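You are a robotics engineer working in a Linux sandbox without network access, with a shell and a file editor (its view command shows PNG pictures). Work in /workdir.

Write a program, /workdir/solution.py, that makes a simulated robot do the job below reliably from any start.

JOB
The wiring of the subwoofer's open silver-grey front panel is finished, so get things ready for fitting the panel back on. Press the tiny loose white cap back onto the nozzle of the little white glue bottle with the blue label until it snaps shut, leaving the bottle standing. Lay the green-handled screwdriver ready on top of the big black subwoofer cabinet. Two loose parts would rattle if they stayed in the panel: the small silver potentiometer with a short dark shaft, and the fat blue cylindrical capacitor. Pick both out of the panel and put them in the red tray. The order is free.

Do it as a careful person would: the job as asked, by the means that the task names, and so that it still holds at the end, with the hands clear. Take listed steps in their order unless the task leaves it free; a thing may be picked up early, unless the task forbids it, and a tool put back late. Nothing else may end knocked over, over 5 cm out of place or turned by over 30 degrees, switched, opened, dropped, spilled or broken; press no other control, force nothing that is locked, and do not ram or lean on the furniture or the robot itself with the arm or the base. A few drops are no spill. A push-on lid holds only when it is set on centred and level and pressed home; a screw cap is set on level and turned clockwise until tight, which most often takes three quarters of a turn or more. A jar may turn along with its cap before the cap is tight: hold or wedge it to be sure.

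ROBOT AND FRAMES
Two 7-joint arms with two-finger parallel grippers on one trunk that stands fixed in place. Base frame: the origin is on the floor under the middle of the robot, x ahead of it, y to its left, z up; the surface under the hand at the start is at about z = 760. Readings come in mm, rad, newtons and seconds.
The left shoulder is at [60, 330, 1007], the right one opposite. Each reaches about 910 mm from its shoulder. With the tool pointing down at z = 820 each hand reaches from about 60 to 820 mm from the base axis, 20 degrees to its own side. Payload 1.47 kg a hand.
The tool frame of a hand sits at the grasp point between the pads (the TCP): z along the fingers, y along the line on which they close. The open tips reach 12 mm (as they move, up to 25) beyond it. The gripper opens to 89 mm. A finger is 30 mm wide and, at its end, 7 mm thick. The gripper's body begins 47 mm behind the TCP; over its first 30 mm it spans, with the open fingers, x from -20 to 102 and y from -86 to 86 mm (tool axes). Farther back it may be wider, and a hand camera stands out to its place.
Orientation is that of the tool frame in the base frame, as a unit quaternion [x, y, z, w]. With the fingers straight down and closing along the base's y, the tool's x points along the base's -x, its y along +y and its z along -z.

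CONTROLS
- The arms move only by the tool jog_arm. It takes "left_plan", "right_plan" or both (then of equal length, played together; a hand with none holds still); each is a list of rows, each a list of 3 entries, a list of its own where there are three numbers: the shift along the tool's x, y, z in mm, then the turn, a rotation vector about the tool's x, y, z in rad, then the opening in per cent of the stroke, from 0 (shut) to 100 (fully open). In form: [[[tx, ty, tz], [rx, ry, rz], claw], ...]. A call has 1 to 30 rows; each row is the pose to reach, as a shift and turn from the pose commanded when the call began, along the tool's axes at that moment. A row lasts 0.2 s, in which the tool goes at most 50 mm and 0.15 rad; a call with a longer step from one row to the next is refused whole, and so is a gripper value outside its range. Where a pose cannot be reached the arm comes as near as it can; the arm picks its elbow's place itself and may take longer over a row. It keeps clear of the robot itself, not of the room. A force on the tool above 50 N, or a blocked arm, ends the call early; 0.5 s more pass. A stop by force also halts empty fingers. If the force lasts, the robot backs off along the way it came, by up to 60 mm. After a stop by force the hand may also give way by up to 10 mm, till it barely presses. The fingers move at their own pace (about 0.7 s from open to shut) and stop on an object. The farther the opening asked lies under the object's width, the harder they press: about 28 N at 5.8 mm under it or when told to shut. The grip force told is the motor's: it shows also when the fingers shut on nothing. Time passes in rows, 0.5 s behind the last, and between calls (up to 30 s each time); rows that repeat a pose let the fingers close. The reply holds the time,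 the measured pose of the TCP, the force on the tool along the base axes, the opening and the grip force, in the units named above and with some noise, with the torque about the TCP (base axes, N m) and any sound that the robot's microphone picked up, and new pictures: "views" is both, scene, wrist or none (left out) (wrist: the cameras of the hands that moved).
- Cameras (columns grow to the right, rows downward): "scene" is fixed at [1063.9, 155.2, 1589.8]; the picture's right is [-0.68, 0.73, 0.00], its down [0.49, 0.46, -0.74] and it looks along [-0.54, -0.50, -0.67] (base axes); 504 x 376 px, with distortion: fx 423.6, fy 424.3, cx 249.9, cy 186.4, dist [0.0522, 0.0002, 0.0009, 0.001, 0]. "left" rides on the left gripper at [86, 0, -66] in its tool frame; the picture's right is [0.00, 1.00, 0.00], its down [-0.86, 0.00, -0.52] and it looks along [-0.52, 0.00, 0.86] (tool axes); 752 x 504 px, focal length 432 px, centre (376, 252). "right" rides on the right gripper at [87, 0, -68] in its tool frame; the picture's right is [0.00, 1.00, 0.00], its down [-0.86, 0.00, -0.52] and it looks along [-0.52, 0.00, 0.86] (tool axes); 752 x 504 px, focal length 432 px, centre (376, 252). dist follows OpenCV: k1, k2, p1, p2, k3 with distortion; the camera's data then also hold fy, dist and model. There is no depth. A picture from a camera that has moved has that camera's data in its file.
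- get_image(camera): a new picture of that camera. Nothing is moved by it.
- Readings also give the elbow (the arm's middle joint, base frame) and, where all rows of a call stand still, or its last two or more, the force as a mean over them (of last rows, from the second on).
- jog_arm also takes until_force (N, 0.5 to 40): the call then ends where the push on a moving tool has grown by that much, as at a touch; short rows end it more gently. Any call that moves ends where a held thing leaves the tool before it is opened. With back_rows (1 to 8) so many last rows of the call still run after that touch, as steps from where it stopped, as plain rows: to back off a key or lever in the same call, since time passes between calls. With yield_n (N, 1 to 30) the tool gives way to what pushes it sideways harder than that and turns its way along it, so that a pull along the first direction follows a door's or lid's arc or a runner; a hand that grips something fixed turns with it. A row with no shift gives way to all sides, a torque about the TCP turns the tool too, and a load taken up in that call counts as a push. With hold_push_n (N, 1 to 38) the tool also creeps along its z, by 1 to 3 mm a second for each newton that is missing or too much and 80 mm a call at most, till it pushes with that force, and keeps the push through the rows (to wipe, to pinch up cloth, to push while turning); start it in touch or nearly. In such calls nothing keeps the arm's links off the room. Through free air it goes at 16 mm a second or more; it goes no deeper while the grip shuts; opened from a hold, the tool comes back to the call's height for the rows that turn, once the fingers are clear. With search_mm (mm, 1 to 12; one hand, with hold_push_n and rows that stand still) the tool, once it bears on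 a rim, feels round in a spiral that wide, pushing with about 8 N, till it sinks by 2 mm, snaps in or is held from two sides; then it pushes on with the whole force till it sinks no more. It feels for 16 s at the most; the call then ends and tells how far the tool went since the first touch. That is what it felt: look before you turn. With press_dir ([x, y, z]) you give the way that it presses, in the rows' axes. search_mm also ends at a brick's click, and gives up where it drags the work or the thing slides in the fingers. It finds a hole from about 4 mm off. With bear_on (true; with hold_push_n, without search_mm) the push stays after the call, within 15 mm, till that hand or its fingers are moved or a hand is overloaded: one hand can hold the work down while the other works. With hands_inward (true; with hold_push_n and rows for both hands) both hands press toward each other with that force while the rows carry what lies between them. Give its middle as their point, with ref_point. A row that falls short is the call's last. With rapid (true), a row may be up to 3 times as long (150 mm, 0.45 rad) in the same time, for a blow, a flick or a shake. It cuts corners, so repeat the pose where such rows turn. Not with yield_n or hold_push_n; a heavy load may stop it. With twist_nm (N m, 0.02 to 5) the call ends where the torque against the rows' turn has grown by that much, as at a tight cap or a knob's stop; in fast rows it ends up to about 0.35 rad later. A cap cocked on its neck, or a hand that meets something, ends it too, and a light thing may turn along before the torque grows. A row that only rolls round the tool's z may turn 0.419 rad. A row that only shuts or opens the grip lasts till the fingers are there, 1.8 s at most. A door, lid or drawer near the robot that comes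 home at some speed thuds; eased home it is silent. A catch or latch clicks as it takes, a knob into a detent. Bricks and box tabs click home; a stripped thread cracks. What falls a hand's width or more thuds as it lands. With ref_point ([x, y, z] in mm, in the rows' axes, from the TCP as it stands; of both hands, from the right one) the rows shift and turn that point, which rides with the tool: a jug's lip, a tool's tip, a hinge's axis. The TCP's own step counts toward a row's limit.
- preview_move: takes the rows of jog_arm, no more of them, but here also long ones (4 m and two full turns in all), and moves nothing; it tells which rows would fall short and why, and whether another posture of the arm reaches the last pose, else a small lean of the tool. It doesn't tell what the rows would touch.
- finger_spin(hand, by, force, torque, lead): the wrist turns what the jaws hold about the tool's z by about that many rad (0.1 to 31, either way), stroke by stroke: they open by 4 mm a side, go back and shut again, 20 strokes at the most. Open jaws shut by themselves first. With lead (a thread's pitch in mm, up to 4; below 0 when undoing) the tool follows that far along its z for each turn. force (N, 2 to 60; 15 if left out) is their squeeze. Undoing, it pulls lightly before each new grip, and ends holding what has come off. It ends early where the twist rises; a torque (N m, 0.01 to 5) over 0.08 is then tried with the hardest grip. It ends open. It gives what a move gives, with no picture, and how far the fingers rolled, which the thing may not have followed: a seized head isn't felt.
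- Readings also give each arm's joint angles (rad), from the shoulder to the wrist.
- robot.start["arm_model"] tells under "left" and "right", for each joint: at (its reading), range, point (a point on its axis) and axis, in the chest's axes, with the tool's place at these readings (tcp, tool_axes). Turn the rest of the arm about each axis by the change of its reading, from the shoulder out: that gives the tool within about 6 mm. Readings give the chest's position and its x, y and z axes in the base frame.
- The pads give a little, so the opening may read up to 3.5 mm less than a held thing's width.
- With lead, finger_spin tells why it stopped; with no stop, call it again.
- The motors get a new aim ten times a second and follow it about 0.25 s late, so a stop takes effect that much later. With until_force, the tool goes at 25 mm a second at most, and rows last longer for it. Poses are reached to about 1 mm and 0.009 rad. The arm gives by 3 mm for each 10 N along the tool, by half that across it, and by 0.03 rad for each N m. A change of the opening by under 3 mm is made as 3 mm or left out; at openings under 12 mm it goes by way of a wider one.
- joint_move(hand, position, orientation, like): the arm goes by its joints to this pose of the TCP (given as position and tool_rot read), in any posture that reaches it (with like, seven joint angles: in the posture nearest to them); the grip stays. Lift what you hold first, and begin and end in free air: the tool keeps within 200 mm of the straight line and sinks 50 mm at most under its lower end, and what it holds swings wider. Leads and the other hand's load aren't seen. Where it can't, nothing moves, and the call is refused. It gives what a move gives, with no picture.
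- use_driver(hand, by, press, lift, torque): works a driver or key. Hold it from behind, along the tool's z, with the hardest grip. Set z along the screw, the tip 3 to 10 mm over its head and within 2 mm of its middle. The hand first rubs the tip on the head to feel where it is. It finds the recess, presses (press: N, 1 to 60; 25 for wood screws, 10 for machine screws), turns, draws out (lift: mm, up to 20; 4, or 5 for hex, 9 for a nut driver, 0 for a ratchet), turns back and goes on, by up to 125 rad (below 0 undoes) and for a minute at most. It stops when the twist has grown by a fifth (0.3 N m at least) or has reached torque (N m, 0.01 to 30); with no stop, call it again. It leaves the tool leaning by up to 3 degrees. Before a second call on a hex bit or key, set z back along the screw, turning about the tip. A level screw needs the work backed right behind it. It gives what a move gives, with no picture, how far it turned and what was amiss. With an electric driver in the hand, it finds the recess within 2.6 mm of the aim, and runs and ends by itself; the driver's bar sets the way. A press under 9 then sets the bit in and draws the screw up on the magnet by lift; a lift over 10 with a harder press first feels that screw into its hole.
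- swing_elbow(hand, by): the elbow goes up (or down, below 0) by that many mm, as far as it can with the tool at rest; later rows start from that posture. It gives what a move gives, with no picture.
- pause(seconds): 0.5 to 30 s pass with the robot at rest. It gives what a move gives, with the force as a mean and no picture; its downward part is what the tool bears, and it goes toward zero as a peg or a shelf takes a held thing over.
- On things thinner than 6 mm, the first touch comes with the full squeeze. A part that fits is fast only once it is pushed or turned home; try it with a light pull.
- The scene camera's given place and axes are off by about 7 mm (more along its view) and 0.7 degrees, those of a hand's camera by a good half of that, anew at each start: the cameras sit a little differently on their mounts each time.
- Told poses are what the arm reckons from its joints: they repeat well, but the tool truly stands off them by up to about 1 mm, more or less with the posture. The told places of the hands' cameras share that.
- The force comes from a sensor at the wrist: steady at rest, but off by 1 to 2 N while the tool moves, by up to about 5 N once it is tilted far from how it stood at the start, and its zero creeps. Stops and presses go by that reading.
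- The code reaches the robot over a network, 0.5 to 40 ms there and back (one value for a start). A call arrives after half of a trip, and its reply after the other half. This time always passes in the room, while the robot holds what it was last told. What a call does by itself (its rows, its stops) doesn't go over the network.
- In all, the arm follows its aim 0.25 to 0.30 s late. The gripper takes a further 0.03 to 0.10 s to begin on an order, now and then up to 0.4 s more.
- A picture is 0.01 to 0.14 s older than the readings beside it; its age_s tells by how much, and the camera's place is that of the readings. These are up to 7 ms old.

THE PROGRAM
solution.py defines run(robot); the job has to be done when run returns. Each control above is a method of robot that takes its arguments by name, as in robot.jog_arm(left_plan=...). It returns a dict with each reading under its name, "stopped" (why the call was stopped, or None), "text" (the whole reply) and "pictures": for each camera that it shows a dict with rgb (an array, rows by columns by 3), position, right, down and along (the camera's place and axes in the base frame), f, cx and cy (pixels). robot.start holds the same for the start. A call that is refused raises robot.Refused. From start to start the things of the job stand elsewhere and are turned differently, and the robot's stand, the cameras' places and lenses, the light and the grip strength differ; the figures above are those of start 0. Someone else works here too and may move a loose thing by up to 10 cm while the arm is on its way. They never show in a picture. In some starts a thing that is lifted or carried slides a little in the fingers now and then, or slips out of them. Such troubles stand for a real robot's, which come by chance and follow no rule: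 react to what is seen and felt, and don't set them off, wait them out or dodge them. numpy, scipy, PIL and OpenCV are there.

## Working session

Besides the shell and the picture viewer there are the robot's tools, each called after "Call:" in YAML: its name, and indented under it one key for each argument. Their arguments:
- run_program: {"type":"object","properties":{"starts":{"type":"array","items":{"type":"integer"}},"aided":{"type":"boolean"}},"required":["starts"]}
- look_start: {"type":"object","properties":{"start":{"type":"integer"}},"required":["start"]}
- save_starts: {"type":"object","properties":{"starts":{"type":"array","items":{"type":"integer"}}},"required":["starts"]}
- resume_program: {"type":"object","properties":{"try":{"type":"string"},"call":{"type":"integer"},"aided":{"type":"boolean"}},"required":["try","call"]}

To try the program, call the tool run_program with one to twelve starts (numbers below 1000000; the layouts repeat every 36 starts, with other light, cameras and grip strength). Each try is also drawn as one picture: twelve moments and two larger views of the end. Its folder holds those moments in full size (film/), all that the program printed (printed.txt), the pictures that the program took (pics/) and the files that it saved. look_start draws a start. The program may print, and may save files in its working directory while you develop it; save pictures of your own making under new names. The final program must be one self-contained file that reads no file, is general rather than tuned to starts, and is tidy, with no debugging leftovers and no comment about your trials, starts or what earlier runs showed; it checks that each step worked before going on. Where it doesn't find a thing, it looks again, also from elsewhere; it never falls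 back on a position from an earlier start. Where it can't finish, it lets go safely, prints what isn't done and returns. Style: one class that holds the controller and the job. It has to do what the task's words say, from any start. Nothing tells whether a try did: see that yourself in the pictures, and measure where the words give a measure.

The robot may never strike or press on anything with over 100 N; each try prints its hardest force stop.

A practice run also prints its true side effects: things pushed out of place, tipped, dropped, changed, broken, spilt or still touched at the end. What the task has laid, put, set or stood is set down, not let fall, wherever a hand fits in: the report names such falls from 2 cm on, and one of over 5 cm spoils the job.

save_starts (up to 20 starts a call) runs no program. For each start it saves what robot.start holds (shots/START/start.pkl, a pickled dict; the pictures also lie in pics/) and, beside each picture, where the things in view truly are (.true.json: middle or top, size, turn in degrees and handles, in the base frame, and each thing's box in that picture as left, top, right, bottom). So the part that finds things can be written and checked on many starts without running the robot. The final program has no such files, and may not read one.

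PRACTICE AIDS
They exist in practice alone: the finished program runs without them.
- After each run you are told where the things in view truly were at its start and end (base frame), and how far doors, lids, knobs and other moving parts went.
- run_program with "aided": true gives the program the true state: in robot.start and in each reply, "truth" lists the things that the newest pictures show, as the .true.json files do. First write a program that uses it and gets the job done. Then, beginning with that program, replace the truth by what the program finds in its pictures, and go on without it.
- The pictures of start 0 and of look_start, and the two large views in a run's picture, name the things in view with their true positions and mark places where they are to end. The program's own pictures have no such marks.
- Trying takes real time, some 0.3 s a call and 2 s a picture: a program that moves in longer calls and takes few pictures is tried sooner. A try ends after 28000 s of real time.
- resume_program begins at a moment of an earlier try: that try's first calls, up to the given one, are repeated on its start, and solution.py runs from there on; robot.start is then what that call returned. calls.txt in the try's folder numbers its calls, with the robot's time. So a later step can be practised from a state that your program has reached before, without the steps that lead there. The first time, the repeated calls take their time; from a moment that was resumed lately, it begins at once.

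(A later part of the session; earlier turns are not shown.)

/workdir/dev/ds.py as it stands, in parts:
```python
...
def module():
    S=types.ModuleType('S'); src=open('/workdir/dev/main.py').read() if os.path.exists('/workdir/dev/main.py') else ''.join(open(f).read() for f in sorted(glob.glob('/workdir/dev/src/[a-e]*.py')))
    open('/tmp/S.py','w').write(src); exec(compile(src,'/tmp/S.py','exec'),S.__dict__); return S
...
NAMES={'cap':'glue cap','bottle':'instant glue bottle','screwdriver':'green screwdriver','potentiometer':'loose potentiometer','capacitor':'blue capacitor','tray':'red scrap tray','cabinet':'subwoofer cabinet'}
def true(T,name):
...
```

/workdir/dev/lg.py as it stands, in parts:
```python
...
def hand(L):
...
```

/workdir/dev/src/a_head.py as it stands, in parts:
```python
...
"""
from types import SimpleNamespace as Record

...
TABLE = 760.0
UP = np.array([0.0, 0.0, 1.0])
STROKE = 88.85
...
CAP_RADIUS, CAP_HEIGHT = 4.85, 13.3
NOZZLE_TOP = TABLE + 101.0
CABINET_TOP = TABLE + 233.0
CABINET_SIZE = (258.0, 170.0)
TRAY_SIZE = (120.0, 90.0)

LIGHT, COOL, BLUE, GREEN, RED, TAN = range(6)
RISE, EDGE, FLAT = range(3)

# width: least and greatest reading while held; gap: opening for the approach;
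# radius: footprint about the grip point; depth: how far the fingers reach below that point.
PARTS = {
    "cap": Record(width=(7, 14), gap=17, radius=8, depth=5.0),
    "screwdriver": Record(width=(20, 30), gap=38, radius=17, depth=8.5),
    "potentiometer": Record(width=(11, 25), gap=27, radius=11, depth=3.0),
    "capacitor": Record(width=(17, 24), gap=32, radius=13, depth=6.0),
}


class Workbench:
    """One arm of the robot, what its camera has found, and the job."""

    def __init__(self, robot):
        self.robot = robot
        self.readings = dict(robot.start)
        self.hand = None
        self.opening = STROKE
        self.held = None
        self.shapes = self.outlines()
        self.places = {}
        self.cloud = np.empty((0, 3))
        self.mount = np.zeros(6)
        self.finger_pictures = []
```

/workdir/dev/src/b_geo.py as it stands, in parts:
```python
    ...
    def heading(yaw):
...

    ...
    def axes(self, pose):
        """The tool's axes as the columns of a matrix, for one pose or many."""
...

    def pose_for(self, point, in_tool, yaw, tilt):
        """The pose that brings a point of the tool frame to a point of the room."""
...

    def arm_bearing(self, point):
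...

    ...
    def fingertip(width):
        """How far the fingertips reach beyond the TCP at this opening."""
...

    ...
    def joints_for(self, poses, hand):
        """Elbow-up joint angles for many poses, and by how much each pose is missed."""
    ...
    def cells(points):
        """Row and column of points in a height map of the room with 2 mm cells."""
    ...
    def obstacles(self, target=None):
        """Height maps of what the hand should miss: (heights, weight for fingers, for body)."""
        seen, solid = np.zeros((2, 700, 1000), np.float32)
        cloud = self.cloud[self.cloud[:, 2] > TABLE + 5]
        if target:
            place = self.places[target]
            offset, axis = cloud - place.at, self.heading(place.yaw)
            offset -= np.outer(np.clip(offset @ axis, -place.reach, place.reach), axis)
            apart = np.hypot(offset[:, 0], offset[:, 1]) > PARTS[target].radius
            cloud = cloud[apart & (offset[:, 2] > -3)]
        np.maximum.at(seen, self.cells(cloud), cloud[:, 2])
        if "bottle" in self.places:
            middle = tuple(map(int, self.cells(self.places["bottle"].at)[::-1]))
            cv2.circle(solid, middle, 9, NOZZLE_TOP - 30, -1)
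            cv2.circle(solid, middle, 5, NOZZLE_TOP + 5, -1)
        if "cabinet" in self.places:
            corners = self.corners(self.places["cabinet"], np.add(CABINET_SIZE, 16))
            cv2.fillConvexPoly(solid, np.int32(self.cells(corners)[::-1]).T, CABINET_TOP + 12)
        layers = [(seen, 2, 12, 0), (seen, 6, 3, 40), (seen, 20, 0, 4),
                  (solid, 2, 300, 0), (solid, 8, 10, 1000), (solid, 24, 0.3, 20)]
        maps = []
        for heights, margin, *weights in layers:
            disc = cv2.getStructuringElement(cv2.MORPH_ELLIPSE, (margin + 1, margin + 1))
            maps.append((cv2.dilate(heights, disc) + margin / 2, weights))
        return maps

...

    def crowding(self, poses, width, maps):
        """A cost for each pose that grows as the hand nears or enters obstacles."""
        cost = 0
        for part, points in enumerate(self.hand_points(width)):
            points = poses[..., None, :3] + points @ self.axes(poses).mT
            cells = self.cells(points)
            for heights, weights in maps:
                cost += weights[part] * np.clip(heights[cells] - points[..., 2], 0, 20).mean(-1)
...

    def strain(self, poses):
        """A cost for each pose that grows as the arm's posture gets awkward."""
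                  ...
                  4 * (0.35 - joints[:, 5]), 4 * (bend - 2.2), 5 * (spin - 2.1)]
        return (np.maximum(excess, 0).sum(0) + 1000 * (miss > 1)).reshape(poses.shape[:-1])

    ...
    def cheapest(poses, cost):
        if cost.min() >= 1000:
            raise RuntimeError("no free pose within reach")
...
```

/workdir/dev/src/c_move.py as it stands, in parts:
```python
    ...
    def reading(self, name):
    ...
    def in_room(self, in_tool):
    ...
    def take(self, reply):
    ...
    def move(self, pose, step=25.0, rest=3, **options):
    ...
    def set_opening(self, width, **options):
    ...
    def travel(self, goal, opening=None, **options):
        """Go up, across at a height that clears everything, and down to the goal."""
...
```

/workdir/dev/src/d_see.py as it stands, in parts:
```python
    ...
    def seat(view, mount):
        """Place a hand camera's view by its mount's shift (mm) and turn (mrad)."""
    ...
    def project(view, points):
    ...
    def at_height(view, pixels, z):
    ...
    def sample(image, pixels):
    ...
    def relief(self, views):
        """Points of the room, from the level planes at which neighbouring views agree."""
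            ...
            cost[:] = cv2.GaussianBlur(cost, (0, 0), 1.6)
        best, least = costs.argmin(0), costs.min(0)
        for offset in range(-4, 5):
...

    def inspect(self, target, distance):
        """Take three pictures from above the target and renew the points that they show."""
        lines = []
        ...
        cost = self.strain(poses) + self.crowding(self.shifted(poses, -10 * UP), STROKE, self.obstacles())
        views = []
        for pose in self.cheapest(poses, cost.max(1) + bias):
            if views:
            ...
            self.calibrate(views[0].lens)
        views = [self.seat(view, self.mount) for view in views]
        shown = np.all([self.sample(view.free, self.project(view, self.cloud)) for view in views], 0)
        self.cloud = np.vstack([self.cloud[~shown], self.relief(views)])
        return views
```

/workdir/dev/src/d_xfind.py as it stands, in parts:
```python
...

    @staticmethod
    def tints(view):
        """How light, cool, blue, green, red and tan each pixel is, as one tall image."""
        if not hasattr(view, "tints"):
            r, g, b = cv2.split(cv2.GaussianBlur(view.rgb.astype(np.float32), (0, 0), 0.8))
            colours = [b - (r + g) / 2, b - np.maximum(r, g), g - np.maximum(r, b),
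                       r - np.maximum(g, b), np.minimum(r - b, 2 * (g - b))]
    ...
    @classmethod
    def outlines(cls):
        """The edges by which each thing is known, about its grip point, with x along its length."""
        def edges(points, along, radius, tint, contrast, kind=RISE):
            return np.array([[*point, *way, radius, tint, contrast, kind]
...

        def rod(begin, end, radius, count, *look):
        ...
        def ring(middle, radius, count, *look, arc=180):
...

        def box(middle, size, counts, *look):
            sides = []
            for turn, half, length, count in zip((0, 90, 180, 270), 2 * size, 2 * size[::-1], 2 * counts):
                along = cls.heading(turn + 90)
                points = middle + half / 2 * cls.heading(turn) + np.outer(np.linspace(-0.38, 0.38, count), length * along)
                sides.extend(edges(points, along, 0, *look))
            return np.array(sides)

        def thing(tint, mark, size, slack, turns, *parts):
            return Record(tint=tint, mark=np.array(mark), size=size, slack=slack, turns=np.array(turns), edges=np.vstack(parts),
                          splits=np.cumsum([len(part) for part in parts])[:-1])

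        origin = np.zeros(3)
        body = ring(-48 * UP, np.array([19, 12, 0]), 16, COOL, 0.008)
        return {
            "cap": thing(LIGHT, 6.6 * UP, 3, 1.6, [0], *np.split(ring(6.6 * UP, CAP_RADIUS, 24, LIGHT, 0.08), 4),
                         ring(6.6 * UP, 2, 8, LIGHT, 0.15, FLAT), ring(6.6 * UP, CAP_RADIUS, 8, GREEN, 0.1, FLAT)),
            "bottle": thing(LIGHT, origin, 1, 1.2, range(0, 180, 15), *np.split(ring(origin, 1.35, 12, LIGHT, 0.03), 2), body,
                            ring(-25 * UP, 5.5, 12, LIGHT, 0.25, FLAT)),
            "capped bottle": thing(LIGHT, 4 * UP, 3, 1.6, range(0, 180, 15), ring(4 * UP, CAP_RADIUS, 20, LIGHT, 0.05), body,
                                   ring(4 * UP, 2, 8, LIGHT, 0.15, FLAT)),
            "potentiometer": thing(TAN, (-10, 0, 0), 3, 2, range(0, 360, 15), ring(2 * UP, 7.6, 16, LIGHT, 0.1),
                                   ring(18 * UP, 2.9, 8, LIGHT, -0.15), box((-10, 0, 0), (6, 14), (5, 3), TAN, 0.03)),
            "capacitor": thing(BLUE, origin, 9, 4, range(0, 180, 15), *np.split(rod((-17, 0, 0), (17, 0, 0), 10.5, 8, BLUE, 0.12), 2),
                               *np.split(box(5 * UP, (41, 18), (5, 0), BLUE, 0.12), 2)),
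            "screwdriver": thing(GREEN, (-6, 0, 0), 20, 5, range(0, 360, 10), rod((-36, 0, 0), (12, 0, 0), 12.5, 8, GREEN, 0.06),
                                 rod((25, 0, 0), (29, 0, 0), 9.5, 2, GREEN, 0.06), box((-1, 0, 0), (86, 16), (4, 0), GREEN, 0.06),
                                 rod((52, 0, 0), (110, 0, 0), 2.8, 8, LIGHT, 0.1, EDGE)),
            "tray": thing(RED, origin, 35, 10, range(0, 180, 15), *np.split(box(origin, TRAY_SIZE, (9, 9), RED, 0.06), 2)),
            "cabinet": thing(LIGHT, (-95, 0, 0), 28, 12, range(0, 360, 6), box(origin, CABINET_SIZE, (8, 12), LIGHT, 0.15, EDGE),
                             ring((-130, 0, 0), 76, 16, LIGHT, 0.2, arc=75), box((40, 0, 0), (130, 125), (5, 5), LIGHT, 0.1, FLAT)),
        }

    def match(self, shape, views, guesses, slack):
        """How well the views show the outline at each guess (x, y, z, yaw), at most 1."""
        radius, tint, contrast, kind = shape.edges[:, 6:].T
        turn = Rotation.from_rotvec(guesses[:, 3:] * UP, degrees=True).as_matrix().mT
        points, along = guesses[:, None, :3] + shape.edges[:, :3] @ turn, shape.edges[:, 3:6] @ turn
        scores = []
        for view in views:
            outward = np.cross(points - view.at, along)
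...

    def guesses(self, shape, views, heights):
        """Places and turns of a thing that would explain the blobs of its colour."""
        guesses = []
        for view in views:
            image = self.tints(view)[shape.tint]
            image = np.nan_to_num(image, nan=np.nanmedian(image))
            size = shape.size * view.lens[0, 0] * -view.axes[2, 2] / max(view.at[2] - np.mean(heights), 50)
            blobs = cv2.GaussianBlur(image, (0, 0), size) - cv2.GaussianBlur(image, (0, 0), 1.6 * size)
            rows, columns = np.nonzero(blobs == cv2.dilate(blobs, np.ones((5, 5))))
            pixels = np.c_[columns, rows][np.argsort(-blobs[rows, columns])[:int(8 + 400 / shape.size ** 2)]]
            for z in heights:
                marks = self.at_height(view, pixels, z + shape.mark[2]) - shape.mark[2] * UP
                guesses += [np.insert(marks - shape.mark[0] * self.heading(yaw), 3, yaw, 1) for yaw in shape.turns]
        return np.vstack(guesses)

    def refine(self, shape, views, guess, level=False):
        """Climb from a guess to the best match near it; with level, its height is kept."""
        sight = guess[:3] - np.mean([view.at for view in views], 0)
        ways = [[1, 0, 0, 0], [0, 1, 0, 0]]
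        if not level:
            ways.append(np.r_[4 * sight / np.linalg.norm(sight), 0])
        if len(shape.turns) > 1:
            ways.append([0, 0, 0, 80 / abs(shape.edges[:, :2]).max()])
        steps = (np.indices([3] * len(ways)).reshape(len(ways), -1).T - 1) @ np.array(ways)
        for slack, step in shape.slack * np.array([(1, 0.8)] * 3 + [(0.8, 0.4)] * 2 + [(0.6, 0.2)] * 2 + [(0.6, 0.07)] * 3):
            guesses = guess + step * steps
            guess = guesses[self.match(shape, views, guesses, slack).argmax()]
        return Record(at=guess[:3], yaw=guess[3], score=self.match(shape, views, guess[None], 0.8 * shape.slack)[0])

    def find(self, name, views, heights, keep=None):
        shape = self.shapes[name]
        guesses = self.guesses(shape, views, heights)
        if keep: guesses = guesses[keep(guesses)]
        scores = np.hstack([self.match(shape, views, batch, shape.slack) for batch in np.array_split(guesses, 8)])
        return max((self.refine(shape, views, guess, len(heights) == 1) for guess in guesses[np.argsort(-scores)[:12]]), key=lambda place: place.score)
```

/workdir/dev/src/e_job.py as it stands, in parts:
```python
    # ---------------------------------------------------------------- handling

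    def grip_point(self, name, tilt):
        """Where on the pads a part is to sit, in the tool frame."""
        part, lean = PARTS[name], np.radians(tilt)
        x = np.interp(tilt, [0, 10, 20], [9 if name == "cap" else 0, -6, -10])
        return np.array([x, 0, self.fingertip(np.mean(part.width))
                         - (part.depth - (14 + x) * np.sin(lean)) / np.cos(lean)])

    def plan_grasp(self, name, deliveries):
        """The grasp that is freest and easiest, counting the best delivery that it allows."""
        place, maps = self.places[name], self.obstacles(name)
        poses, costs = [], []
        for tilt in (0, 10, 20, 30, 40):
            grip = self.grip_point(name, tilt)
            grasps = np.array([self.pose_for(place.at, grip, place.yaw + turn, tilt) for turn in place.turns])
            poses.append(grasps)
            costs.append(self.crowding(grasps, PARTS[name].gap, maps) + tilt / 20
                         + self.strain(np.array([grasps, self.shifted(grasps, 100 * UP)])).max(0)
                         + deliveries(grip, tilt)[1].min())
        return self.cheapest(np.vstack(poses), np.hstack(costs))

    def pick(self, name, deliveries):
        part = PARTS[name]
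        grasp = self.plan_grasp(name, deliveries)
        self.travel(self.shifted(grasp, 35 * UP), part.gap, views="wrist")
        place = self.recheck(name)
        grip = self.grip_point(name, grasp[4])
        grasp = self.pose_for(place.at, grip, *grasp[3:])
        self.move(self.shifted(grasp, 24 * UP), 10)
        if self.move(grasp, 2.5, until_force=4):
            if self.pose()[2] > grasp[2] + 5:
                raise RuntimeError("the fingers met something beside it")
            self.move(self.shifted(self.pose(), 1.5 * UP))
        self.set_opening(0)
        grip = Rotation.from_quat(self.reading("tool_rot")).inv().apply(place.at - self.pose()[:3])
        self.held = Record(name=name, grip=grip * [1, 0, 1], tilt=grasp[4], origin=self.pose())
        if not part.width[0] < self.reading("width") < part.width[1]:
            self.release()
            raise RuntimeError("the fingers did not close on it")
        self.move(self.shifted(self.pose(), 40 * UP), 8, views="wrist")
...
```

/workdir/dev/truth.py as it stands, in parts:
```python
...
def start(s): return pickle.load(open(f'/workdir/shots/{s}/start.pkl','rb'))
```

View /workdir/dev/v.png

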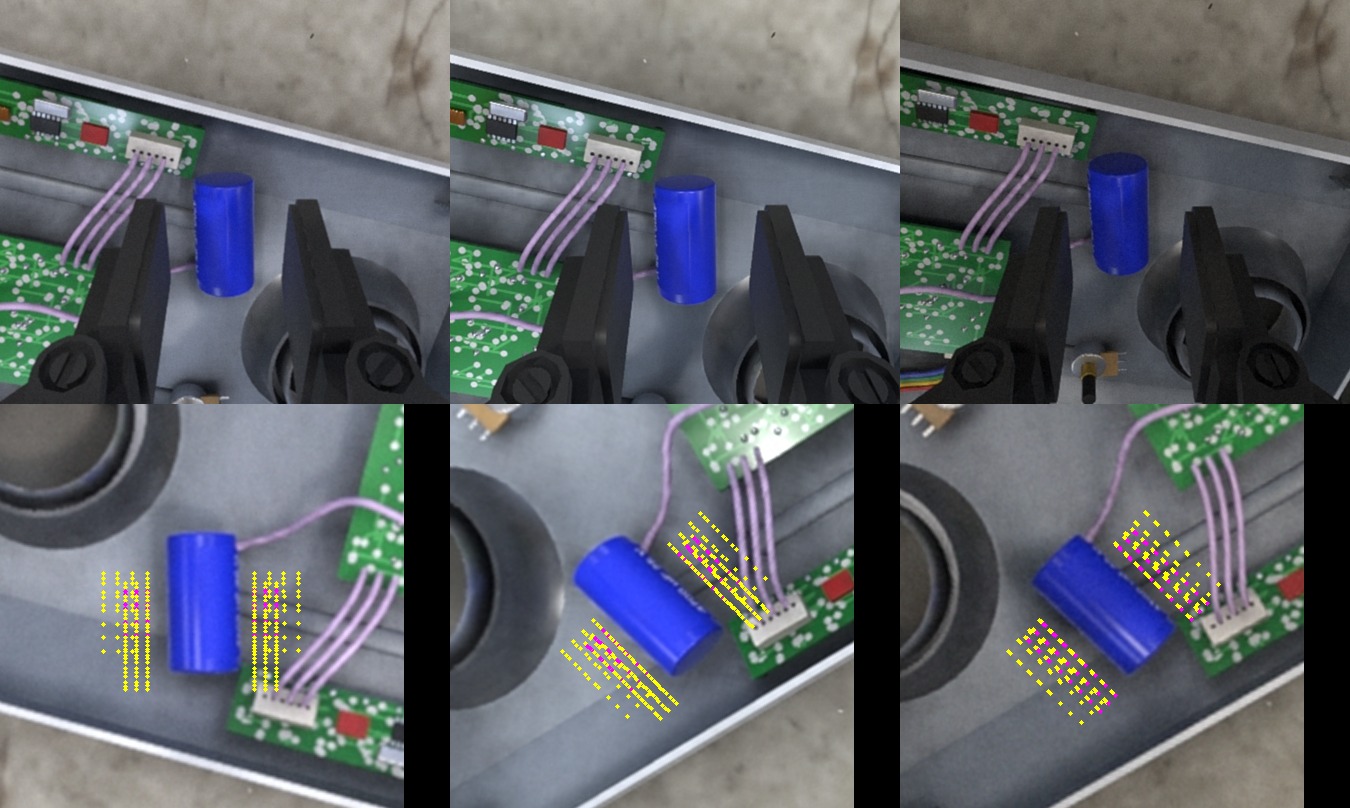

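```bash
cd /workdir/dev; python3 - <<'E'
import re
def edit(f,*pairs):
    s=open(f).read()
    for a,b in pairs:
        assert s.count(a)==1,(f,a,s.count(a)); s=s.replace(a,b)
    open(f,'w').write(s)
def between(f,a,b,new):
    s=open(f).read(); i=s.index(a); j=s.index(b,i) if b else len(s); open(f,'w').write(s[:i]+new+s[j:])
between('src/a_head.py','CAP_RADIUS,',None,'''NOZZLE_TOP = TABLE + 101.0
CABINET_TOP = TABLE + 232.0
CABINET_SIZE = np.array([258.0, 170.0])
TRAY_SIZE = np.array([120.0, 90.0])
WIDE_VIEW = 430.0

# The tints in which edges are sought, and how a tint behaves across an edge:
# higher inside, different either way, or the same on both sides.
LIGHT, COOL, BLUE, GREEN, RED, TAN = range(6)
RISE, EDGE, FLAT = range(3)


class Workbench:
    """One arm of the robot, what its camera has found, and the job."""

    def __init__(self, robot):
        self.robot = robot
        self.readings = dict(robot.start)
        self.shapes = self.catalogue()
        self.hand = None
        self.opening = STROKE
        self.held = None
        self.snapped = False
        self.mount = np.zeros(6)
        self.finger_pictures = []
        self.views = []
        self.cloud = np.empty((0, 3))
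        self.work_area = None
        self.leads = {}
        self.places = {}

''')
edit('src/b_geo.py',
("-place.reach, place.reach","-place.shape.grasp.reach, place.shape.grasp.reach"),
("> PARTS[target].radius","> place.shape.grasp.width / 2 + 3"),
("np.add(CABINET_SIZE, 16)","CABINET_SIZE + 18"),
("(seen, 2, 12, 0), (seen, 6, 3, 40)","(seen, 2, 30, 0), (seen, 6, 5, 40)"),
("    def crowding(","""    def within(self, point, place, size):
        return np.all(abs(self.heading(place.yaw + np.array([0, 90])) @ (point - place.at)) < size / 2)

    def crowding("""))
between('src/d_see.py','        best, least = costs','    def inspect','''        best = np.clip(costs.argmin(0), 1, len(levels) - 2)
        below, least, above = np.take_along_axis(costs, np.array([best - 1, best, best + 1]), 0)
        for offset in range(-4, 5):
            np.put_along_axis(costs, np.clip(best + offset, 0, len(levels) - 1)[None], 9, 0)
        sure = (least < np.minimum(below, above)) & (least < 0.35) & (costs.min(0) > 1.35 * least + 0.015)
        sure &= (first.free > 0) & (cv2.morphologyEx(np.uint8(best), cv2.MORPH_GRADIENT, np.ones((5, 5))) < 4)
        best = np.int16(best * sure)
        cv2.filterSpeckles(best, 0, 40, 1)
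        kept = np.nonzero(best)
        level = best[kept] + (below - above)[kept] / (2 * (below + above - 2 * least)[kept])
        pixels = np.column_stack(kept[::-1])
        points = self.at_height(first, pixels, np.interp(level, range(len(levels)), levels))
        return points[self.shown(views, self.at_height(first, pixels, TABLE))]

    def shown(self, views, points):
        return np.all([self.sample(view.free, self.project(view, points)) for view in views], 0)

''')
between('src/d_see.py','        views = [self.seat(view',None,'''        self.views = [self.seat(view, self.mount) for view in views]
        self.cloud = np.vstack([self.cloud[~self.shown(views, self.cloud)], self.relief(views)])

''')
f='src/d_xfind.py'
between(f,'    def outlines(cls)','        def edges','''    def catalogue(cls):
        """How each thing looks and is gripped in each way it can rest, x being along its length.

        rest: height of its origin; mark: tint, size and place of a blob that gives it away;
        slack: how far from an edge its two sides are compared; sure: the score that confirms it.
        """
''')
between(f,'        def box(','    def match','''        def box(middle, size, counts, *look):
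            sides = []
            for side in range(4):
                out, along = cls.heading(np.array([90 * side, 90 * side + 90]))
                spread = np.linspace(-0.38, 0.38, counts[side % 2]) * size[1 - side % 2]
                sides.extend(edges(middle + size[side % 2] / 2 * out + np.outer(spread, along), along, 0, *look))
            return np.array(sides)

        def shape(*parts, **facts):
            return Record(edges=np.vstack(parts), splits=np.cumsum([len(part) for part in parts])[:-1], **facts)

        origin, all_round, half_round = np.zeros(3), range(0, 360, 15), range(0, 180, 15)
        shoulder = ring(-48 * UP, np.array([19, 12, 0]), 16, COOL, 0.008)
        return {
            "cap": {"upright": shape(
                *np.split(ring(6.6 * UP, 4.85, 24, LIGHT, 0.12), 8),
                ring(6.6 * UP, 2.5, 8, LIGHT, 0.15, FLAT), ring(6.6 * UP, 4.85, 8, GREEN, 0.1, FLAT),
                rest=6.7, mark=(LIGHT, 3, 6.6 * UP), turns=[0], slack=1.4, sure=0.7,
                grasp=Record(width=9.7, gap=17, depth=5, reach=0, turns=all_round))},
            "bottle": {
                "open": shape(
                    *np.split(ring(origin, 1.35, 12, LIGHT, 0.03), 2), shoulder,
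                    ring(-25 * UP, 5.5, 12, LIGHT, 0.25, FLAT),
                    rest=101, mark=(LIGHT, 1, origin), turns=half_round, slack=1.2, sure=0.62),
                "capped": shape(
                    ring(4 * UP, 4.85, 20, LIGHT, 0.05), shoulder, ring(4 * UP, 2, 8, LIGHT, 0.15, FLAT),
                    rest=101, mark=(LIGHT, 3, 4 * UP), turns=half_round, slack=1.6, sure=0.6)},
            "potentiometer": {"upright": shape(
                ring(2 * UP, 7.6, 16, LIGHT, 0.1), ring(18 * UP, 2.9, 8, LIGHT, -0.15),
                box((-10, 0, 0), (6, 14), (5, 3), TAN, 0.03),
                rest=5, mark=(TAN, 3, (-10, 0, 0)), turns=all_round, slack=2, sure=0.58,
                grasp=Record(width=15.5, gap=25, depth=2.5, reach=6, turns=(0, 180)))},
            "capacitor": {"lying": shape(
                *np.split(rod((-17, 0, 0), (17, 0, 0), 10.5, 8, BLUE, 0.12), 2),
                *np.split(box(5 * UP, (41, 18), (5, 0), BLUE, 0.12), 2),
                rest=10.5, mark=(BLUE, 9, origin), turns=half_round, slack=4, sure=0.58,
                grasp=Record(width=21, gap=30, depth=7, reach=12, turns=(0, 180)))},
            "screwdriver": {"lying": shape(
                rod((-36, 0, 0), (12, 0, 0), 12.5, 8, GREEN, 0.06), rod((25, 0, 0), (29, 0, 0), 9.5, 2, GREEN, 0.06),
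                box((-1, 0, 0), (86, 16), (4, 0), GREEN, 0.06), rod((52, 0, 0), (110, 0, 0), 2.8, 8, LIGHT, 0.1, EDGE),
                rest=13, mark=(GREEN, 20, (-6, 0, 0)), turns=range(0, 360, 10), slack=5, sure=0.58,
                grasp=Record(width=26, gap=37, depth=10.5, reach=36, turns=(0, 180)))},
            "tray": {"upright": shape(
                *np.split(box(origin, TRAY_SIZE, (9, 9), RED, 0.06), 2),
                rest=25, mark=(RED, 35, origin), turns=half_round, slack=10, sure=0.55)},
            "cabinet": {"upright": shape(
                box(origin, CABINET_SIZE, (8, 12), LIGHT, 0.15, EDGE), ring((-130, 0, 0), 76, 16, LIGHT, 0.2, arc=75),
                box((40, 0, 0), (130, 125), (5, 5), LIGHT, 0.1, FLAT),
                rest=CABINET_TOP - TABLE, mark=(LIGHT, 28, (-95, 0, 0)), turns=range(0, 360, 6), slack=12, sure=0.6)},
        }

''')
between(f,'    def guesses(',None,'''    def guesses(self, shape, views, heights):
        """Places and turns of a thing that would explain the blobs of its tint."""
        tint, size, (ahead, _, above) = shape.mark
        guesses = []
        for view in views:
            image = self.tints(view)[tint]
            image = np.nan_to_num(image, nan=np.nanmedian(image))
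            blur = size * view.lens[0, 0] * abs(view.axes[2, 2]) / max(view.at[2] - heights[0], 50)
            blobs = cv2.GaussianBlur(image, (0, 0), blur) - cv2.GaussianBlur(image, (0, 0), 1.6 * blur)
            rows, columns = np.nonzero(blobs == cv2.dilate(blobs, np.ones((5, 5))))
            pixels = np.c_[columns, rows][np.argsort(-blobs[rows, columns])[:int(8 + 400 / size ** 2)]]
            for z in heights:
                marks = self.at_height(view, pixels, z + above) - above * UP
                guesses += [np.insert(marks - ahead * self.heading(yaw), 3, yaw, 1) for yaw in shape.turns]
        return np.vstack(guesses)

    def refine(self, shape, views, guess, level):
        """Climb from a guess to the best match near it; with level, its height is kept."""
        sight = guess[:3] - np.mean([view.at for view in views], 0)
        ways = [[1, 0, 0, 0], [0, 1, 0, 0]]
        if not level:
            ways.append(np.r_[4 * sight / np.linalg.norm(sight), 0])
        if len(shape.turns) > 1:
            ways.append([0, 0, 0, 80 / abs(shape.edges[:, :2]).max()])
        steps = ((np.indices([3] * len(ways)).reshape(len(ways), -1).T + 1) % 3 - 1) @ np.array(ways)
        for slack, step in shape.slack * np.repeat([(1, 0.8), (0.8, 0.4), (0.6, 0.2), (0.5, 0.07)], 3, 0):
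            guesses = guess + step * steps
            guess = guesses[self.match(shape, views, guesses, slack).argmax()]
        score = self.match(shape, views, guess[None], 0.8 * shape.slack)[0]
        return Record(at=guess[:3], yaw=guess[3], shape=shape, margin=score - shape.sure, level=level)

    def find(self, name, floor=TABLE, avoid=()):
        """The best match for a thing in the newest views; its margin is positive if it is sure."""
        found = []
        for shape in self.shapes[name].values():
            heights = floor + shape.rest + np.array([0, 11, 24] if hasattr(shape, "grasp") else [0])
            guesses = self.guesses(shape, self.views, heights)
            scores = np.hstack([self.match(shape, self.views, batch, shape.slack)
                                for batch in np.array_split(guesses, 8)])
            for spot in avoid:
                scores -= self.apart(guesses, spot) < 8 * shape.slack
            for guess in guesses[np.argsort(-scores)[:10]]:
                place = self.refine(shape, self.views, guess, len(heights) == 1)
                if not place.level and place.at[2] < heights[0] + 4:
                    on_floor = self.at_height(self.views[0], self.project(self.views[0], place.at), heights[0])
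                    place = self.refine(shape, self.views, np.r_[on_floor, place.yaw], True)
                found.append(place)
        return max(found, key=lambda place: place.margin)

    def lead(self, name, avoid=()):
        """Where a thing most likely is. From afar the bottle shows best as a lone slim pillar."""
        if name != "bottle":
            return self.find(name, avoid=avoid).at
        tall = self.cloud[self.cloud[:, 2] > NOZZLE_TOP - 46]
        if not len(tall):
            return self.find(name, avoid=avoid).at
        heights = np.zeros((700, 1000), np.float32)
        np.maximum.at(heights, self.cells(tall), tall[:, 2])
        pillars = (cv2.GaussianBlur(np.float32((heights > 0) & (heights < NOZZLE_TOP + 12)), (0, 0), 4)
                   - 4 * cv2.GaussianBlur(np.float32(heights > 0), (0, 0), 14))
        scores = pillars[self.cells(tall)] - sum(self.apart(tall, spot) < 30 for spot in avoid)
        return np.r_[tall[scores.argmax(), :2], NOZZLE_TOP]

    def confirm(self, name, lead):
        """Look at a lead from close by; true if the thing is there or near."""
        distance = {"bottle": 175, "tray": 340, "cabinet": 340}.get(name, 260)
        on_cabinet = name != "cabinet" and self.within(lead, self.places["cabinet"], CABINET_SIZE)
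        floor = CABINET_TOP if on_cabinet else TABLE
        lead = np.r_[lead[:2], floor + min(shape.rest for shape in self.shapes[name].values())]
        for _ in range(2):
            if not self.inspect(lead, distance):
                break
            place = self.find(name, floor)
            if place.margin > 0 and self.apart(place.at, lead) < distance / 6:
                self.places[name], self.leads[name] = place, place.at
                return True
            if place.margin < -0.12 or self.apart(place.at, lead) < 12:
                break
            lead = place.at
        return False

    def locate(self, name):
        """Find a thing afresh: where it was last seen, else from ever farther around."""
        lead, rejected = self.leads[name], []
        middle = lead if name in self.places else self.work_area
        middle = np.r_[middle[:2], CABINET_TOP - 80 if name == "cabinet" else TABLE + 20]
        spots = [middle + radius * self.heading(self.arm_bearing(middle) + turn)
                 for radius, turns in ((0, [0]), (150, (90, 270, 0, 180)), (380, (90, 270, 45, 315))) for turn in turns]
        while not self.confirm(name, lead):
            rejected.append(lead)
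            if not spots:
                raise RuntimeError(f"the {name} was not found")
            self.inspect(spots.pop(0), WIDE_VIEW)
            lead = self.lead(name, rejected[-2:])
        return self.places[name]

    def still_there(self, name, tolerance):
        """Measure a thing again in the picture just taken; false if it is no longer at its place."""
        known, view = self.places[name], self.view()
        place = self.refine(known.shape, [view], np.r_[known.at, known.yaw], True)
        if place.margin < -tolerance or self.apart(place.at, known.at) > 3 + known.shape.slack:
            return False
        if not known.level:
            place = self.refine(known.shape, self.views + [view] * 2, np.r_[known.at, known.yaw], False)
        self.places[name] = place
        return True

    def survey(self):
        """Choose the hand from the first pictures, then get to know the bench with its camera."""
        self.views = [self.view(camera) for camera in self.readings["pictures"]]
        first = {name: self.find(name) for name in ("cabinet", "capacitor", "screwdriver", "tray")}
        self.leads = {name: place.at for name, place in first.items()}
        self.work_area = np.average(list(self.leads.values()), 0,
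                                    [np.clip(place.margin + 0.15, 0.01, 0.1) for place in first.values()])
        self.use_hand("left" if self.work_area[1] > 50 else "right")
        cabinet = self.locate("cabinet")
        self.work_area = cabinet.at - CABINET_SIZE[0] * self.heading(cabinet.yaw)
        self.use_hand("left" if self.work_area[1] > 0 else "right")
        self.inspect(np.r_[self.work_area[:2], TABLE + 20], WIDE_VIEW + 60)
        for name in ("bottle", "cap", "screwdriver", "capacitor", "potentiometer"):
            self.leads[name] = self.lead(name)

''')
edit('src/d_see.py',
('''        views = []
        for pose in self.cheapest(poses, cost.max(1) + bias):''','''        cost, views = cost.max(1) + bias, []
        if cost.min() >= IMPOSSIBLE:
            return False
        for pose in poses[cost.argmin()]:'''),
("self.relief(views)])\n","self.relief(views)])\n        return True\n"),
('"""Take three pictures from above the target and renew the points that they show."""','"""Take three views from above the target and renew the cloud there; false if out of reach."""'))
edit('src/b_geo.py',("1000 * (miss > 1)","IMPOSSIBLE * (miss > 1)"),("cost.min() >= 1000","cost.min() >= IMPOSSIBLE"),
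("    @staticmethod\n    def shifted","""    @staticmethod
    def apart(first, second):
        return np.linalg.norm(first[..., :2] - second[..., :2], axis=-1)

    @staticmethod
    def shifted"""))
edit('src/a_head.py',("WIDE_VIEW = 430.0\n","WIDE_VIEW = 430.0\nIMPOSSIBLE = 500.0\n"))
open('src/c_move.py','a').write('''    def swing_to(self, hand, pose):
        """Go to a pose high above the bench by the joints, ending with the elbow up."""
        joints, _ = self.joints_for(pose[None], hand)
        self.take(self.robot.joint_move(hand=hand, position=pose[:3].tolist(), like=joints[0].tolist(),
                                        orientation=Rotation.from_matrix(self.axes(pose)).as_quat().tolist()))

    def use_hand(self, hand):
        """Park the other arm and turn this one toward the work."""
        if hand != self.hand:
            self.hand, self.mount, self.finger_pictures = hand, np.zeros(6), []
            other, side = ("right", -1) if hand == "left" else ("left", 1)
            self.swing_to(other, np.array([300.0, 560 * side, TABLE + 440, 45 * side, 0]))
            shoulder = np.multiply(self.robot.start["arm_model"][hand]["point"][0], [1, 1, 0])
            yaw = self.arm_bearing(self.work_area)
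            self.swing_to(hand, np.r_[shoulder + 420 * self.heading(yaw) + (TABLE + 440) * UP, yaw, 20])

''')
open('src/e_job.py','w').write('''    # ---------------------------------------------------------------- handling

    def plan_grasp(self, name, deliveries):
        """The grasp that is freest and easiest, counting the best delivery that it allows."""
        place, maps = self.places[name], self.obstacles(name)
        grasp, poses, costs = place.shape.grasp, [], []
        for tilt in (0, 10, 20, 30, 40):
            lean, across = np.radians(tilt), max(-10, -0.6 * tilt)
            below = (grasp.depth - (14 + across) * np.sin(lean)) / np.cos(lean)
            grip = np.array([across, 0, self.fingertip(grasp.width) - below])
            onward = deliveries(grip, tilt)[1].min()
            for shift in (0, -4, 4, -8) if grasp.reach > 10 else (0,):
                options = np.array([self.pose_for(place.at + shift * self.heading(yaw), grip, yaw, tilt)
                                    for yaw in np.add(grasp.turns, place.yaw)])
                poses.append(options)
                costs.append(self.crowding(options, grasp.gap, maps) + tilt / 15 + abs(shift) / 20 + onward
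                             + self.strain(np.array([options, self.shifted(options, 100 * UP)])).max(0))
        return self.cheapest(np.vstack(poses), np.hstack(costs))

    def pick(self, name, deliveries):
        """Take hold of a thing that has just been located, and lift it a little."""
        before, pose = self.places[name], self.plan_grasp(name, deliveries)
        grasp = before.shape.grasp
        self.travel(self.shifted(pose, 45 * UP), grasp.gap, views="wrist")
        if not self.still_there(name, 0.25):
            raise RuntimeError(f"the {name} is no longer where it was seen")
        place = self.places[name]
        pose = self.shifted(pose, place.at - before.at)
        self.move(self.shifted(pose, 32 * UP), 10)
        if self.move(pose, 2.5, until_force=4):
            if self.pose()[2] > pose[2] + 6:
                raise RuntimeError(f"the fingers met something beside the {name}")
            self.move(self.shifted(self.pose(), 1.5 * UP))
        self.set_opening(0)
        grip = Rotation.from_quat(self.reading("tool_rot")).inv().apply(place.at - self.pose()[:3])
        self.held = Record(name=name, grip=grip * [1, 0, 1], tilt=pose[4], gap=grasp.gap, origin=self.pose())
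        if abs(self.reading("width") - grasp.width) > 0.25 * grasp.width:
            self.release()
            raise RuntimeError(f"the fingers did not close on the {name}")
        self.move(self.shifted(self.pose(), 40 * UP), 8, views="wrist")
        self.check_grip()

    def check_grip(self):
        if self.held and self.reading("width") < 2.5:
            name, self.leads[self.held.name], self.held = self.held.name, self.in_room(self.held.grip), None
            raise RuntimeError(f"the {name} slipped out of the fingers")

    def delivery(self, deliveries):
        return self.cheapest(*deliveries(self.held.grip, self.held.tilt))

    def load(self):
        """The upward force on the hand."""
        return self.reading("wrist_force")[2]

    def nudge(self, spot, rise):
        """Move up or down a little while in touch, staying over the spot."""
        now = self.pose()
        return self.move(self.shifted(now, np.r_[(spot - now)[:2] / 2, rise]))

    def unload(self, free):
        """Ease the hand up until it hardly presses, so that it stays put when it opens."""
        spot = self.pose()
        for _ in range(12):
            if self.load() - free < 3:
                break
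            self.nudge(spot, min((self.load() - free) / 3, 4))

    def release(self):
        gap, self.held = self.held.gap, None
        self.set_opening(max(gap, self.reading("width") + 7))
        self.move(self.shifted(self.pose(), 40 * UP), 8, rest=0)

    def set_down(self, pose):
        """Lower the held thing until it touches, at about this pose, and let it go."""
        free = self.load()
        touched = self.move(self.shifted(pose, -14 * UP), 1.6, until_force=2.5)
        self.check_grip()
        if not touched:
            raise RuntimeError(f"nothing was felt under the {self.held.name}")
        self.unload(free)
        self.leads[self.held.name] = self.in_room(self.held.grip)
        self.release()

    def let_go(self):
        """Put a thing that is still in the hand back where it was taken from, and lift the hand clear."""
        if self.held:
            self.travel(self.shifted(self.held.origin, 35 * UP))
            self.set_down(self.held.origin)
        self.move(self.shifted(self.pose(), max(NOZZLE_TOP + 50 - self.pose()[2], 0) * UP), 15)

    # ---------------------------------------------------------------- the cap

    def nozzle_poses(self, grip, tilt):
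        nozzle, turns = self.places["bottle"].at, np.arange(-120, 121, 15)
        poses = np.array([self.pose_for(nozzle, grip, self.arm_bearing(nozzle) + turn, tilt) for turn in turns])
        crowding = self.crowding(self.shifted(poses, 12 * UP), 20, self.obstacles())
        return poses, self.strain(poses) + crowding + abs(turns) / 90

    def bring_to_nozzle(self):
        """Carry the cap to the bottle; gives the pose that puts the cap's middle on the nozzle's tip."""
        for tolerance in (0.08, 0.25, 0.25):
            pose = self.delivery(self.nozzle_poses)
            self.travel(self.shifted(pose, 28 * UP - pose[4] * self.heading(pose[3])), views="wrist")
            if self.still_there("bottle", tolerance):
                return self.pose_for(self.places["bottle"].at, self.held.grip, *pose[3:])
            self.locate("bottle")
        raise RuntimeError("the nozzle could not be made out")

    def slip_over_nozzle(self, pose):
        """Touch down lightly, about the aim, until the cap sinks deeper than its rim would let it."""
        offsets = [radius * self.heading(pose[3] + turn) for radius in (2, 4) for turn in (0, 180, 60, 240, 120, 300)]
        offsets, touches, deep = [np.zeros(3)] + offsets, [], 2.5
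        self.move(self.shifted(pose, 22 * UP))
        for _ in range(16):
            offset = offsets.pop(0)
            self.move(self.shifted(pose, offset + 16 * UP), 5)
            touched = self.move(self.shifted(pose, offset - 6 * UP), 1, until_force=2, views="wrist")
            self.check_grip()
            height = self.pose()[2] - pose[2]
            if touched and height < deep:
                return
            self.move(self.shifted(self.pose(), (16 - height) * UP), 5, rest=0)
            if touched:
                touches.append((height, offset))
                lowest, there = min(touches, key=lambda touch: touch[0])
                if lowest < height - 6:
                    offsets, touches, deep = [there] + offsets, [], height - 5
            if not offsets:
                break
        raise RuntimeError("the cap did not slide over the nozzle")

    def press_home(self, free, limit):
        """Press straight down in small steps until the snap is heard, then ease off."""
        spot = self.pose()
        for _ in range(30):
            self.snapped |= "snap" in str(self.readings["heard"])
            if self.snapped or self.load() - free > limit or self.pose()[2] < spot[2] - 5:
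                break
            self.nudge(spot, -2)
        self.unload(free)

    def press_with_fingertips(self):
        """Press on top of a cap that sits on the nozzle but has not snapped."""
        options = [self.nozzle_poses(np.array([-14 * (tilt > 0), 0, self.fingertip(0)]), tilt) for tilt in (0, 20, 40)]
        pose = self.cheapest(*map(np.concatenate, zip(*options)))
        self.travel(self.shifted(pose, 16 * UP), 0)
        free = self.load()
        if self.move(pose, 1, until_force=2):
            self.press_home(free, 38)
        self.move(self.shifted(pose, 45 * UP), 8)

    def cap_bottle(self):
        capped = self.shapes["bottle"]["capped"]
        if self.locate("bottle").shape is not capped:
            self.snapped = False
            self.locate("cap")
            self.pick("cap", self.nozzle_poses)
            pose = self.bring_to_nozzle()
            free = self.load()
            self.slip_over_nozzle(pose)
            self.press_home(free, 22)
            self.release()
            if self.locate("bottle").shape is not capped:
                raise RuntimeError("the cap did not stay on the nozzle")
        if not self.snapped:
            self.press_with_fingertips()
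            if not self.snapped or self.locate("bottle").shape is not capped:
                raise RuntimeError("the cap did not snap shut")

    # ---------------------------------------------------------------- the screwdriver

    def cabinet_poses(self, grip, tilt):
        """Poses that lay the screwdriver on the flat part of the top, behind the dome."""
        cabinet, turns = self.places["cabinet"], np.arange(-180, 180, 10)
        poses, bias = [], []
        for behind in (42, 30, 15):
            middle = cabinet.at + behind * self.heading(cabinet.yaw) + 13 * UP
            poses += [self.pose_for(middle - 42 * self.heading(yaw), grip, yaw, tilt) for yaw in cabinet.yaw + turns]
            bias.extend(3 * self.heading(turns)[:, 1] ** 2 + (42 - behind) / 6)
        return np.array(poses), self.strain(np.array(poses)) + bias

    def screwdriver_is_laid(self):
        place = self.locate("screwdriver")
        middle = place.at + 42 * self.heading(place.yaw)
        return middle[2] > CABINET_TOP and self.within(middle, self.places["cabinet"], CABINET_SIZE - 60)

    def lay_screwdriver(self):
        if self.screwdriver_is_laid():
            return
        self.pick("screwdriver", self.cabinet_poses)
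        pose = self.delivery(self.cabinet_poses)
        self.move(self.shifted(self.pose(), (pose[2] + 55 - self.pose()[2]) * UP), rest=0)
        self.check_grip()
        self.travel(self.shifted(pose, 55 * UP), views="wrist")
        self.set_down(pose)
        if not self.screwdriver_is_laid():
            raise RuntimeError("the screwdriver did not stay on the cabinet")

    # ---------------------------------------------------------------- the loose parts

    def tray_poses(self, name, grip, tilt):
        """Poses that set a part in either half of the tray, the half without the other part first."""
        tray, poses, bias = self.places["tray"], [], []
        others = [place.at for other, place in self.places.items() if other not in (name, "tray")]
        for side in (-24, 24):
            spot = np.r_[(tray.at + side * self.heading(tray.yaw))[:2], TABLE + 3 + self.places[name].shape.rest]
            poses += [self.pose_for(spot, grip, tray.yaw + turn, tilt) for turn in (0, 90, 180, 270)]
            bias += [sum(3 * max(40 - self.apart(spot, other), 0) for other in others)] * 4
        poses = np.array(poses)
        crowding = self.crowding(poses, self.places[name].shape.grasp.gap, self.obstacles())
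        return poses, self.strain(poses) + crowding + bias

    def is_in_tray(self, name):
        place = self.locate(name)
        if self.apart(place.at, self.places["tray"].at) > TRAY_SIZE[0]:
            return False
        tray = self.find("tray")
        self.places["tray"] = tray if tray.margin > 0 else self.locate("tray")
        return place.at[2] < TABLE + 25 + place.shape.rest and self.within(place.at, self.places["tray"], TRAY_SIZE - 20)

    def put_in_tray(self, name):
        if "tray" not in self.places:
            self.locate("tray")
        if self.is_in_tray(name):
            return
        deliveries = partial(self.tray_poses, name)
        self.pick(name, deliveries)
        self.travel(self.shifted(self.delivery(deliveries), 120 * UP), views="wrist")
        if not self.still_there("tray", 0.05):
            self.locate("tray")
            for other in {"capacitor", "potentiometer"} - {name}:
                self.places[other] = self.find(other)
        pose = self.delivery(deliveries)
        self.travel(self.shifted(pose, 32 * UP))
        self.set_down(pose)
        if not self.is_in_tray(name):
            raise RuntimeError(f"the {name} did not end up in the tray")

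    # ---------------------------------------------------------------- the job

    def attempt(self, label, step):
        try:
            step()
            return True
        except (RuntimeError, self.robot.Refused) as trouble:
            print(f"{label}: {trouble}")
            return False

    def work(self):
        steps = {
            "cap on the glue bottle": self.cap_bottle,
            "screwdriver on the cabinet": self.lay_screwdriver,
            "potentiometer in the tray": partial(self.put_in_tray, "potentiometer"),
            "capacitor in the tray": partial(self.put_in_tray, "capacitor"),
        }
        if self.attempt("looking over the bench", self.survey):
            for label, step in list(steps.items()):
                for _ in range(4):
                    if self.attempt(label, step):
                        del steps[label]
                        break
                    self.attempt("letting go", self.let_go)
        for label in steps:
            print("Not done:", label)


def run(robot):
    Workbench(robot).work()
''')
edit('src/a_head.py',("from types","from functools import partial\nfrom types"))
E
cat src/[a-e]*.py > main.py
cat > ed.py <<'E'
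F='/workdir/dev/main.py'
def edit(*pairs,f=F):
    s=open(f).read()
    for a,b in pairs:
        assert s.count(a)==1,(a,s.count(a)); s=s.replace(a,b)
    open(f,'w').write(s)
def between(a,b,new,f=F):
    s=open(f).read(); assert s.count(a)==1,a; i=s.index(a); j=s.index(b,i) if b else len(s); open(f,'w').write(s[:i]+new+s[j:])
E
cat > src/y_notes.py <<'E'


class Bench(Workbench):
    notes=[]
    def find(self,name,*a,**k):
        p=super().find(name,*a,**k); self.notes.append((self.robot.n-1,'find',name,p.at,p.yaw,p.margin,[k for k,v in self.shapes[name].items() if v is p.shape][0])); return p
    def still_there(self,name,*a,**k):
        o=self.places[name]; m=self.refine(o.shape,[self.view()],np.r_[o.at,o.yaw],True).margin
        ok=super().still_there(name,*a,**k); p=self.places[name]; self.notes.append((self.robot.n-1,'still',name,p.at,p.yaw,m,ok)); return ok
    def cheapest(self,poses,cost):
        self.notes.append((self.robot.n-1,'plan',sys._getframe(1).f_code.co_name,poses[cost.argmin()],0,cost.min(),'')); return Workbench.cheapest(poses,cost)
E
cat > build.sh <<'E'
cd /workdir/dev; cat main.py src/y_notes.py $1 src/z_log.py > ../solution.py; python3 -m py_compile ../solution.py
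E
sh build.sh; wc main.py
cat > nt.py <<'E'
from ds import *
def show(k,a=0,b=9999):
    L,notes=load(k); T={}; Ts=[]
    for e in L:
        for t in e['reply'].get('truth') or []:
            if 'size' in t and ('centre' in t or 'tray' in t['name']): T[t['name']]=t
        Ts.append(dict(T))
    for n,kind,name,at,yaw,m,x in notes:
        t=true(Ts[n],name) if name in NAMES else None
        if a<=n<=b: yield n,kind,name,at,(at-t.at if t else None),m,x
if __name__=='__main__':
    for n,kind,name,at,e,m,x in show(sys.argv[1],*map(int,sys.argv[2:])): print(n,kind,name,at if e is None else 'err %s'%e,'%.2f'%m,x)
E
```

```text
  925  5366 49309 main.py
```

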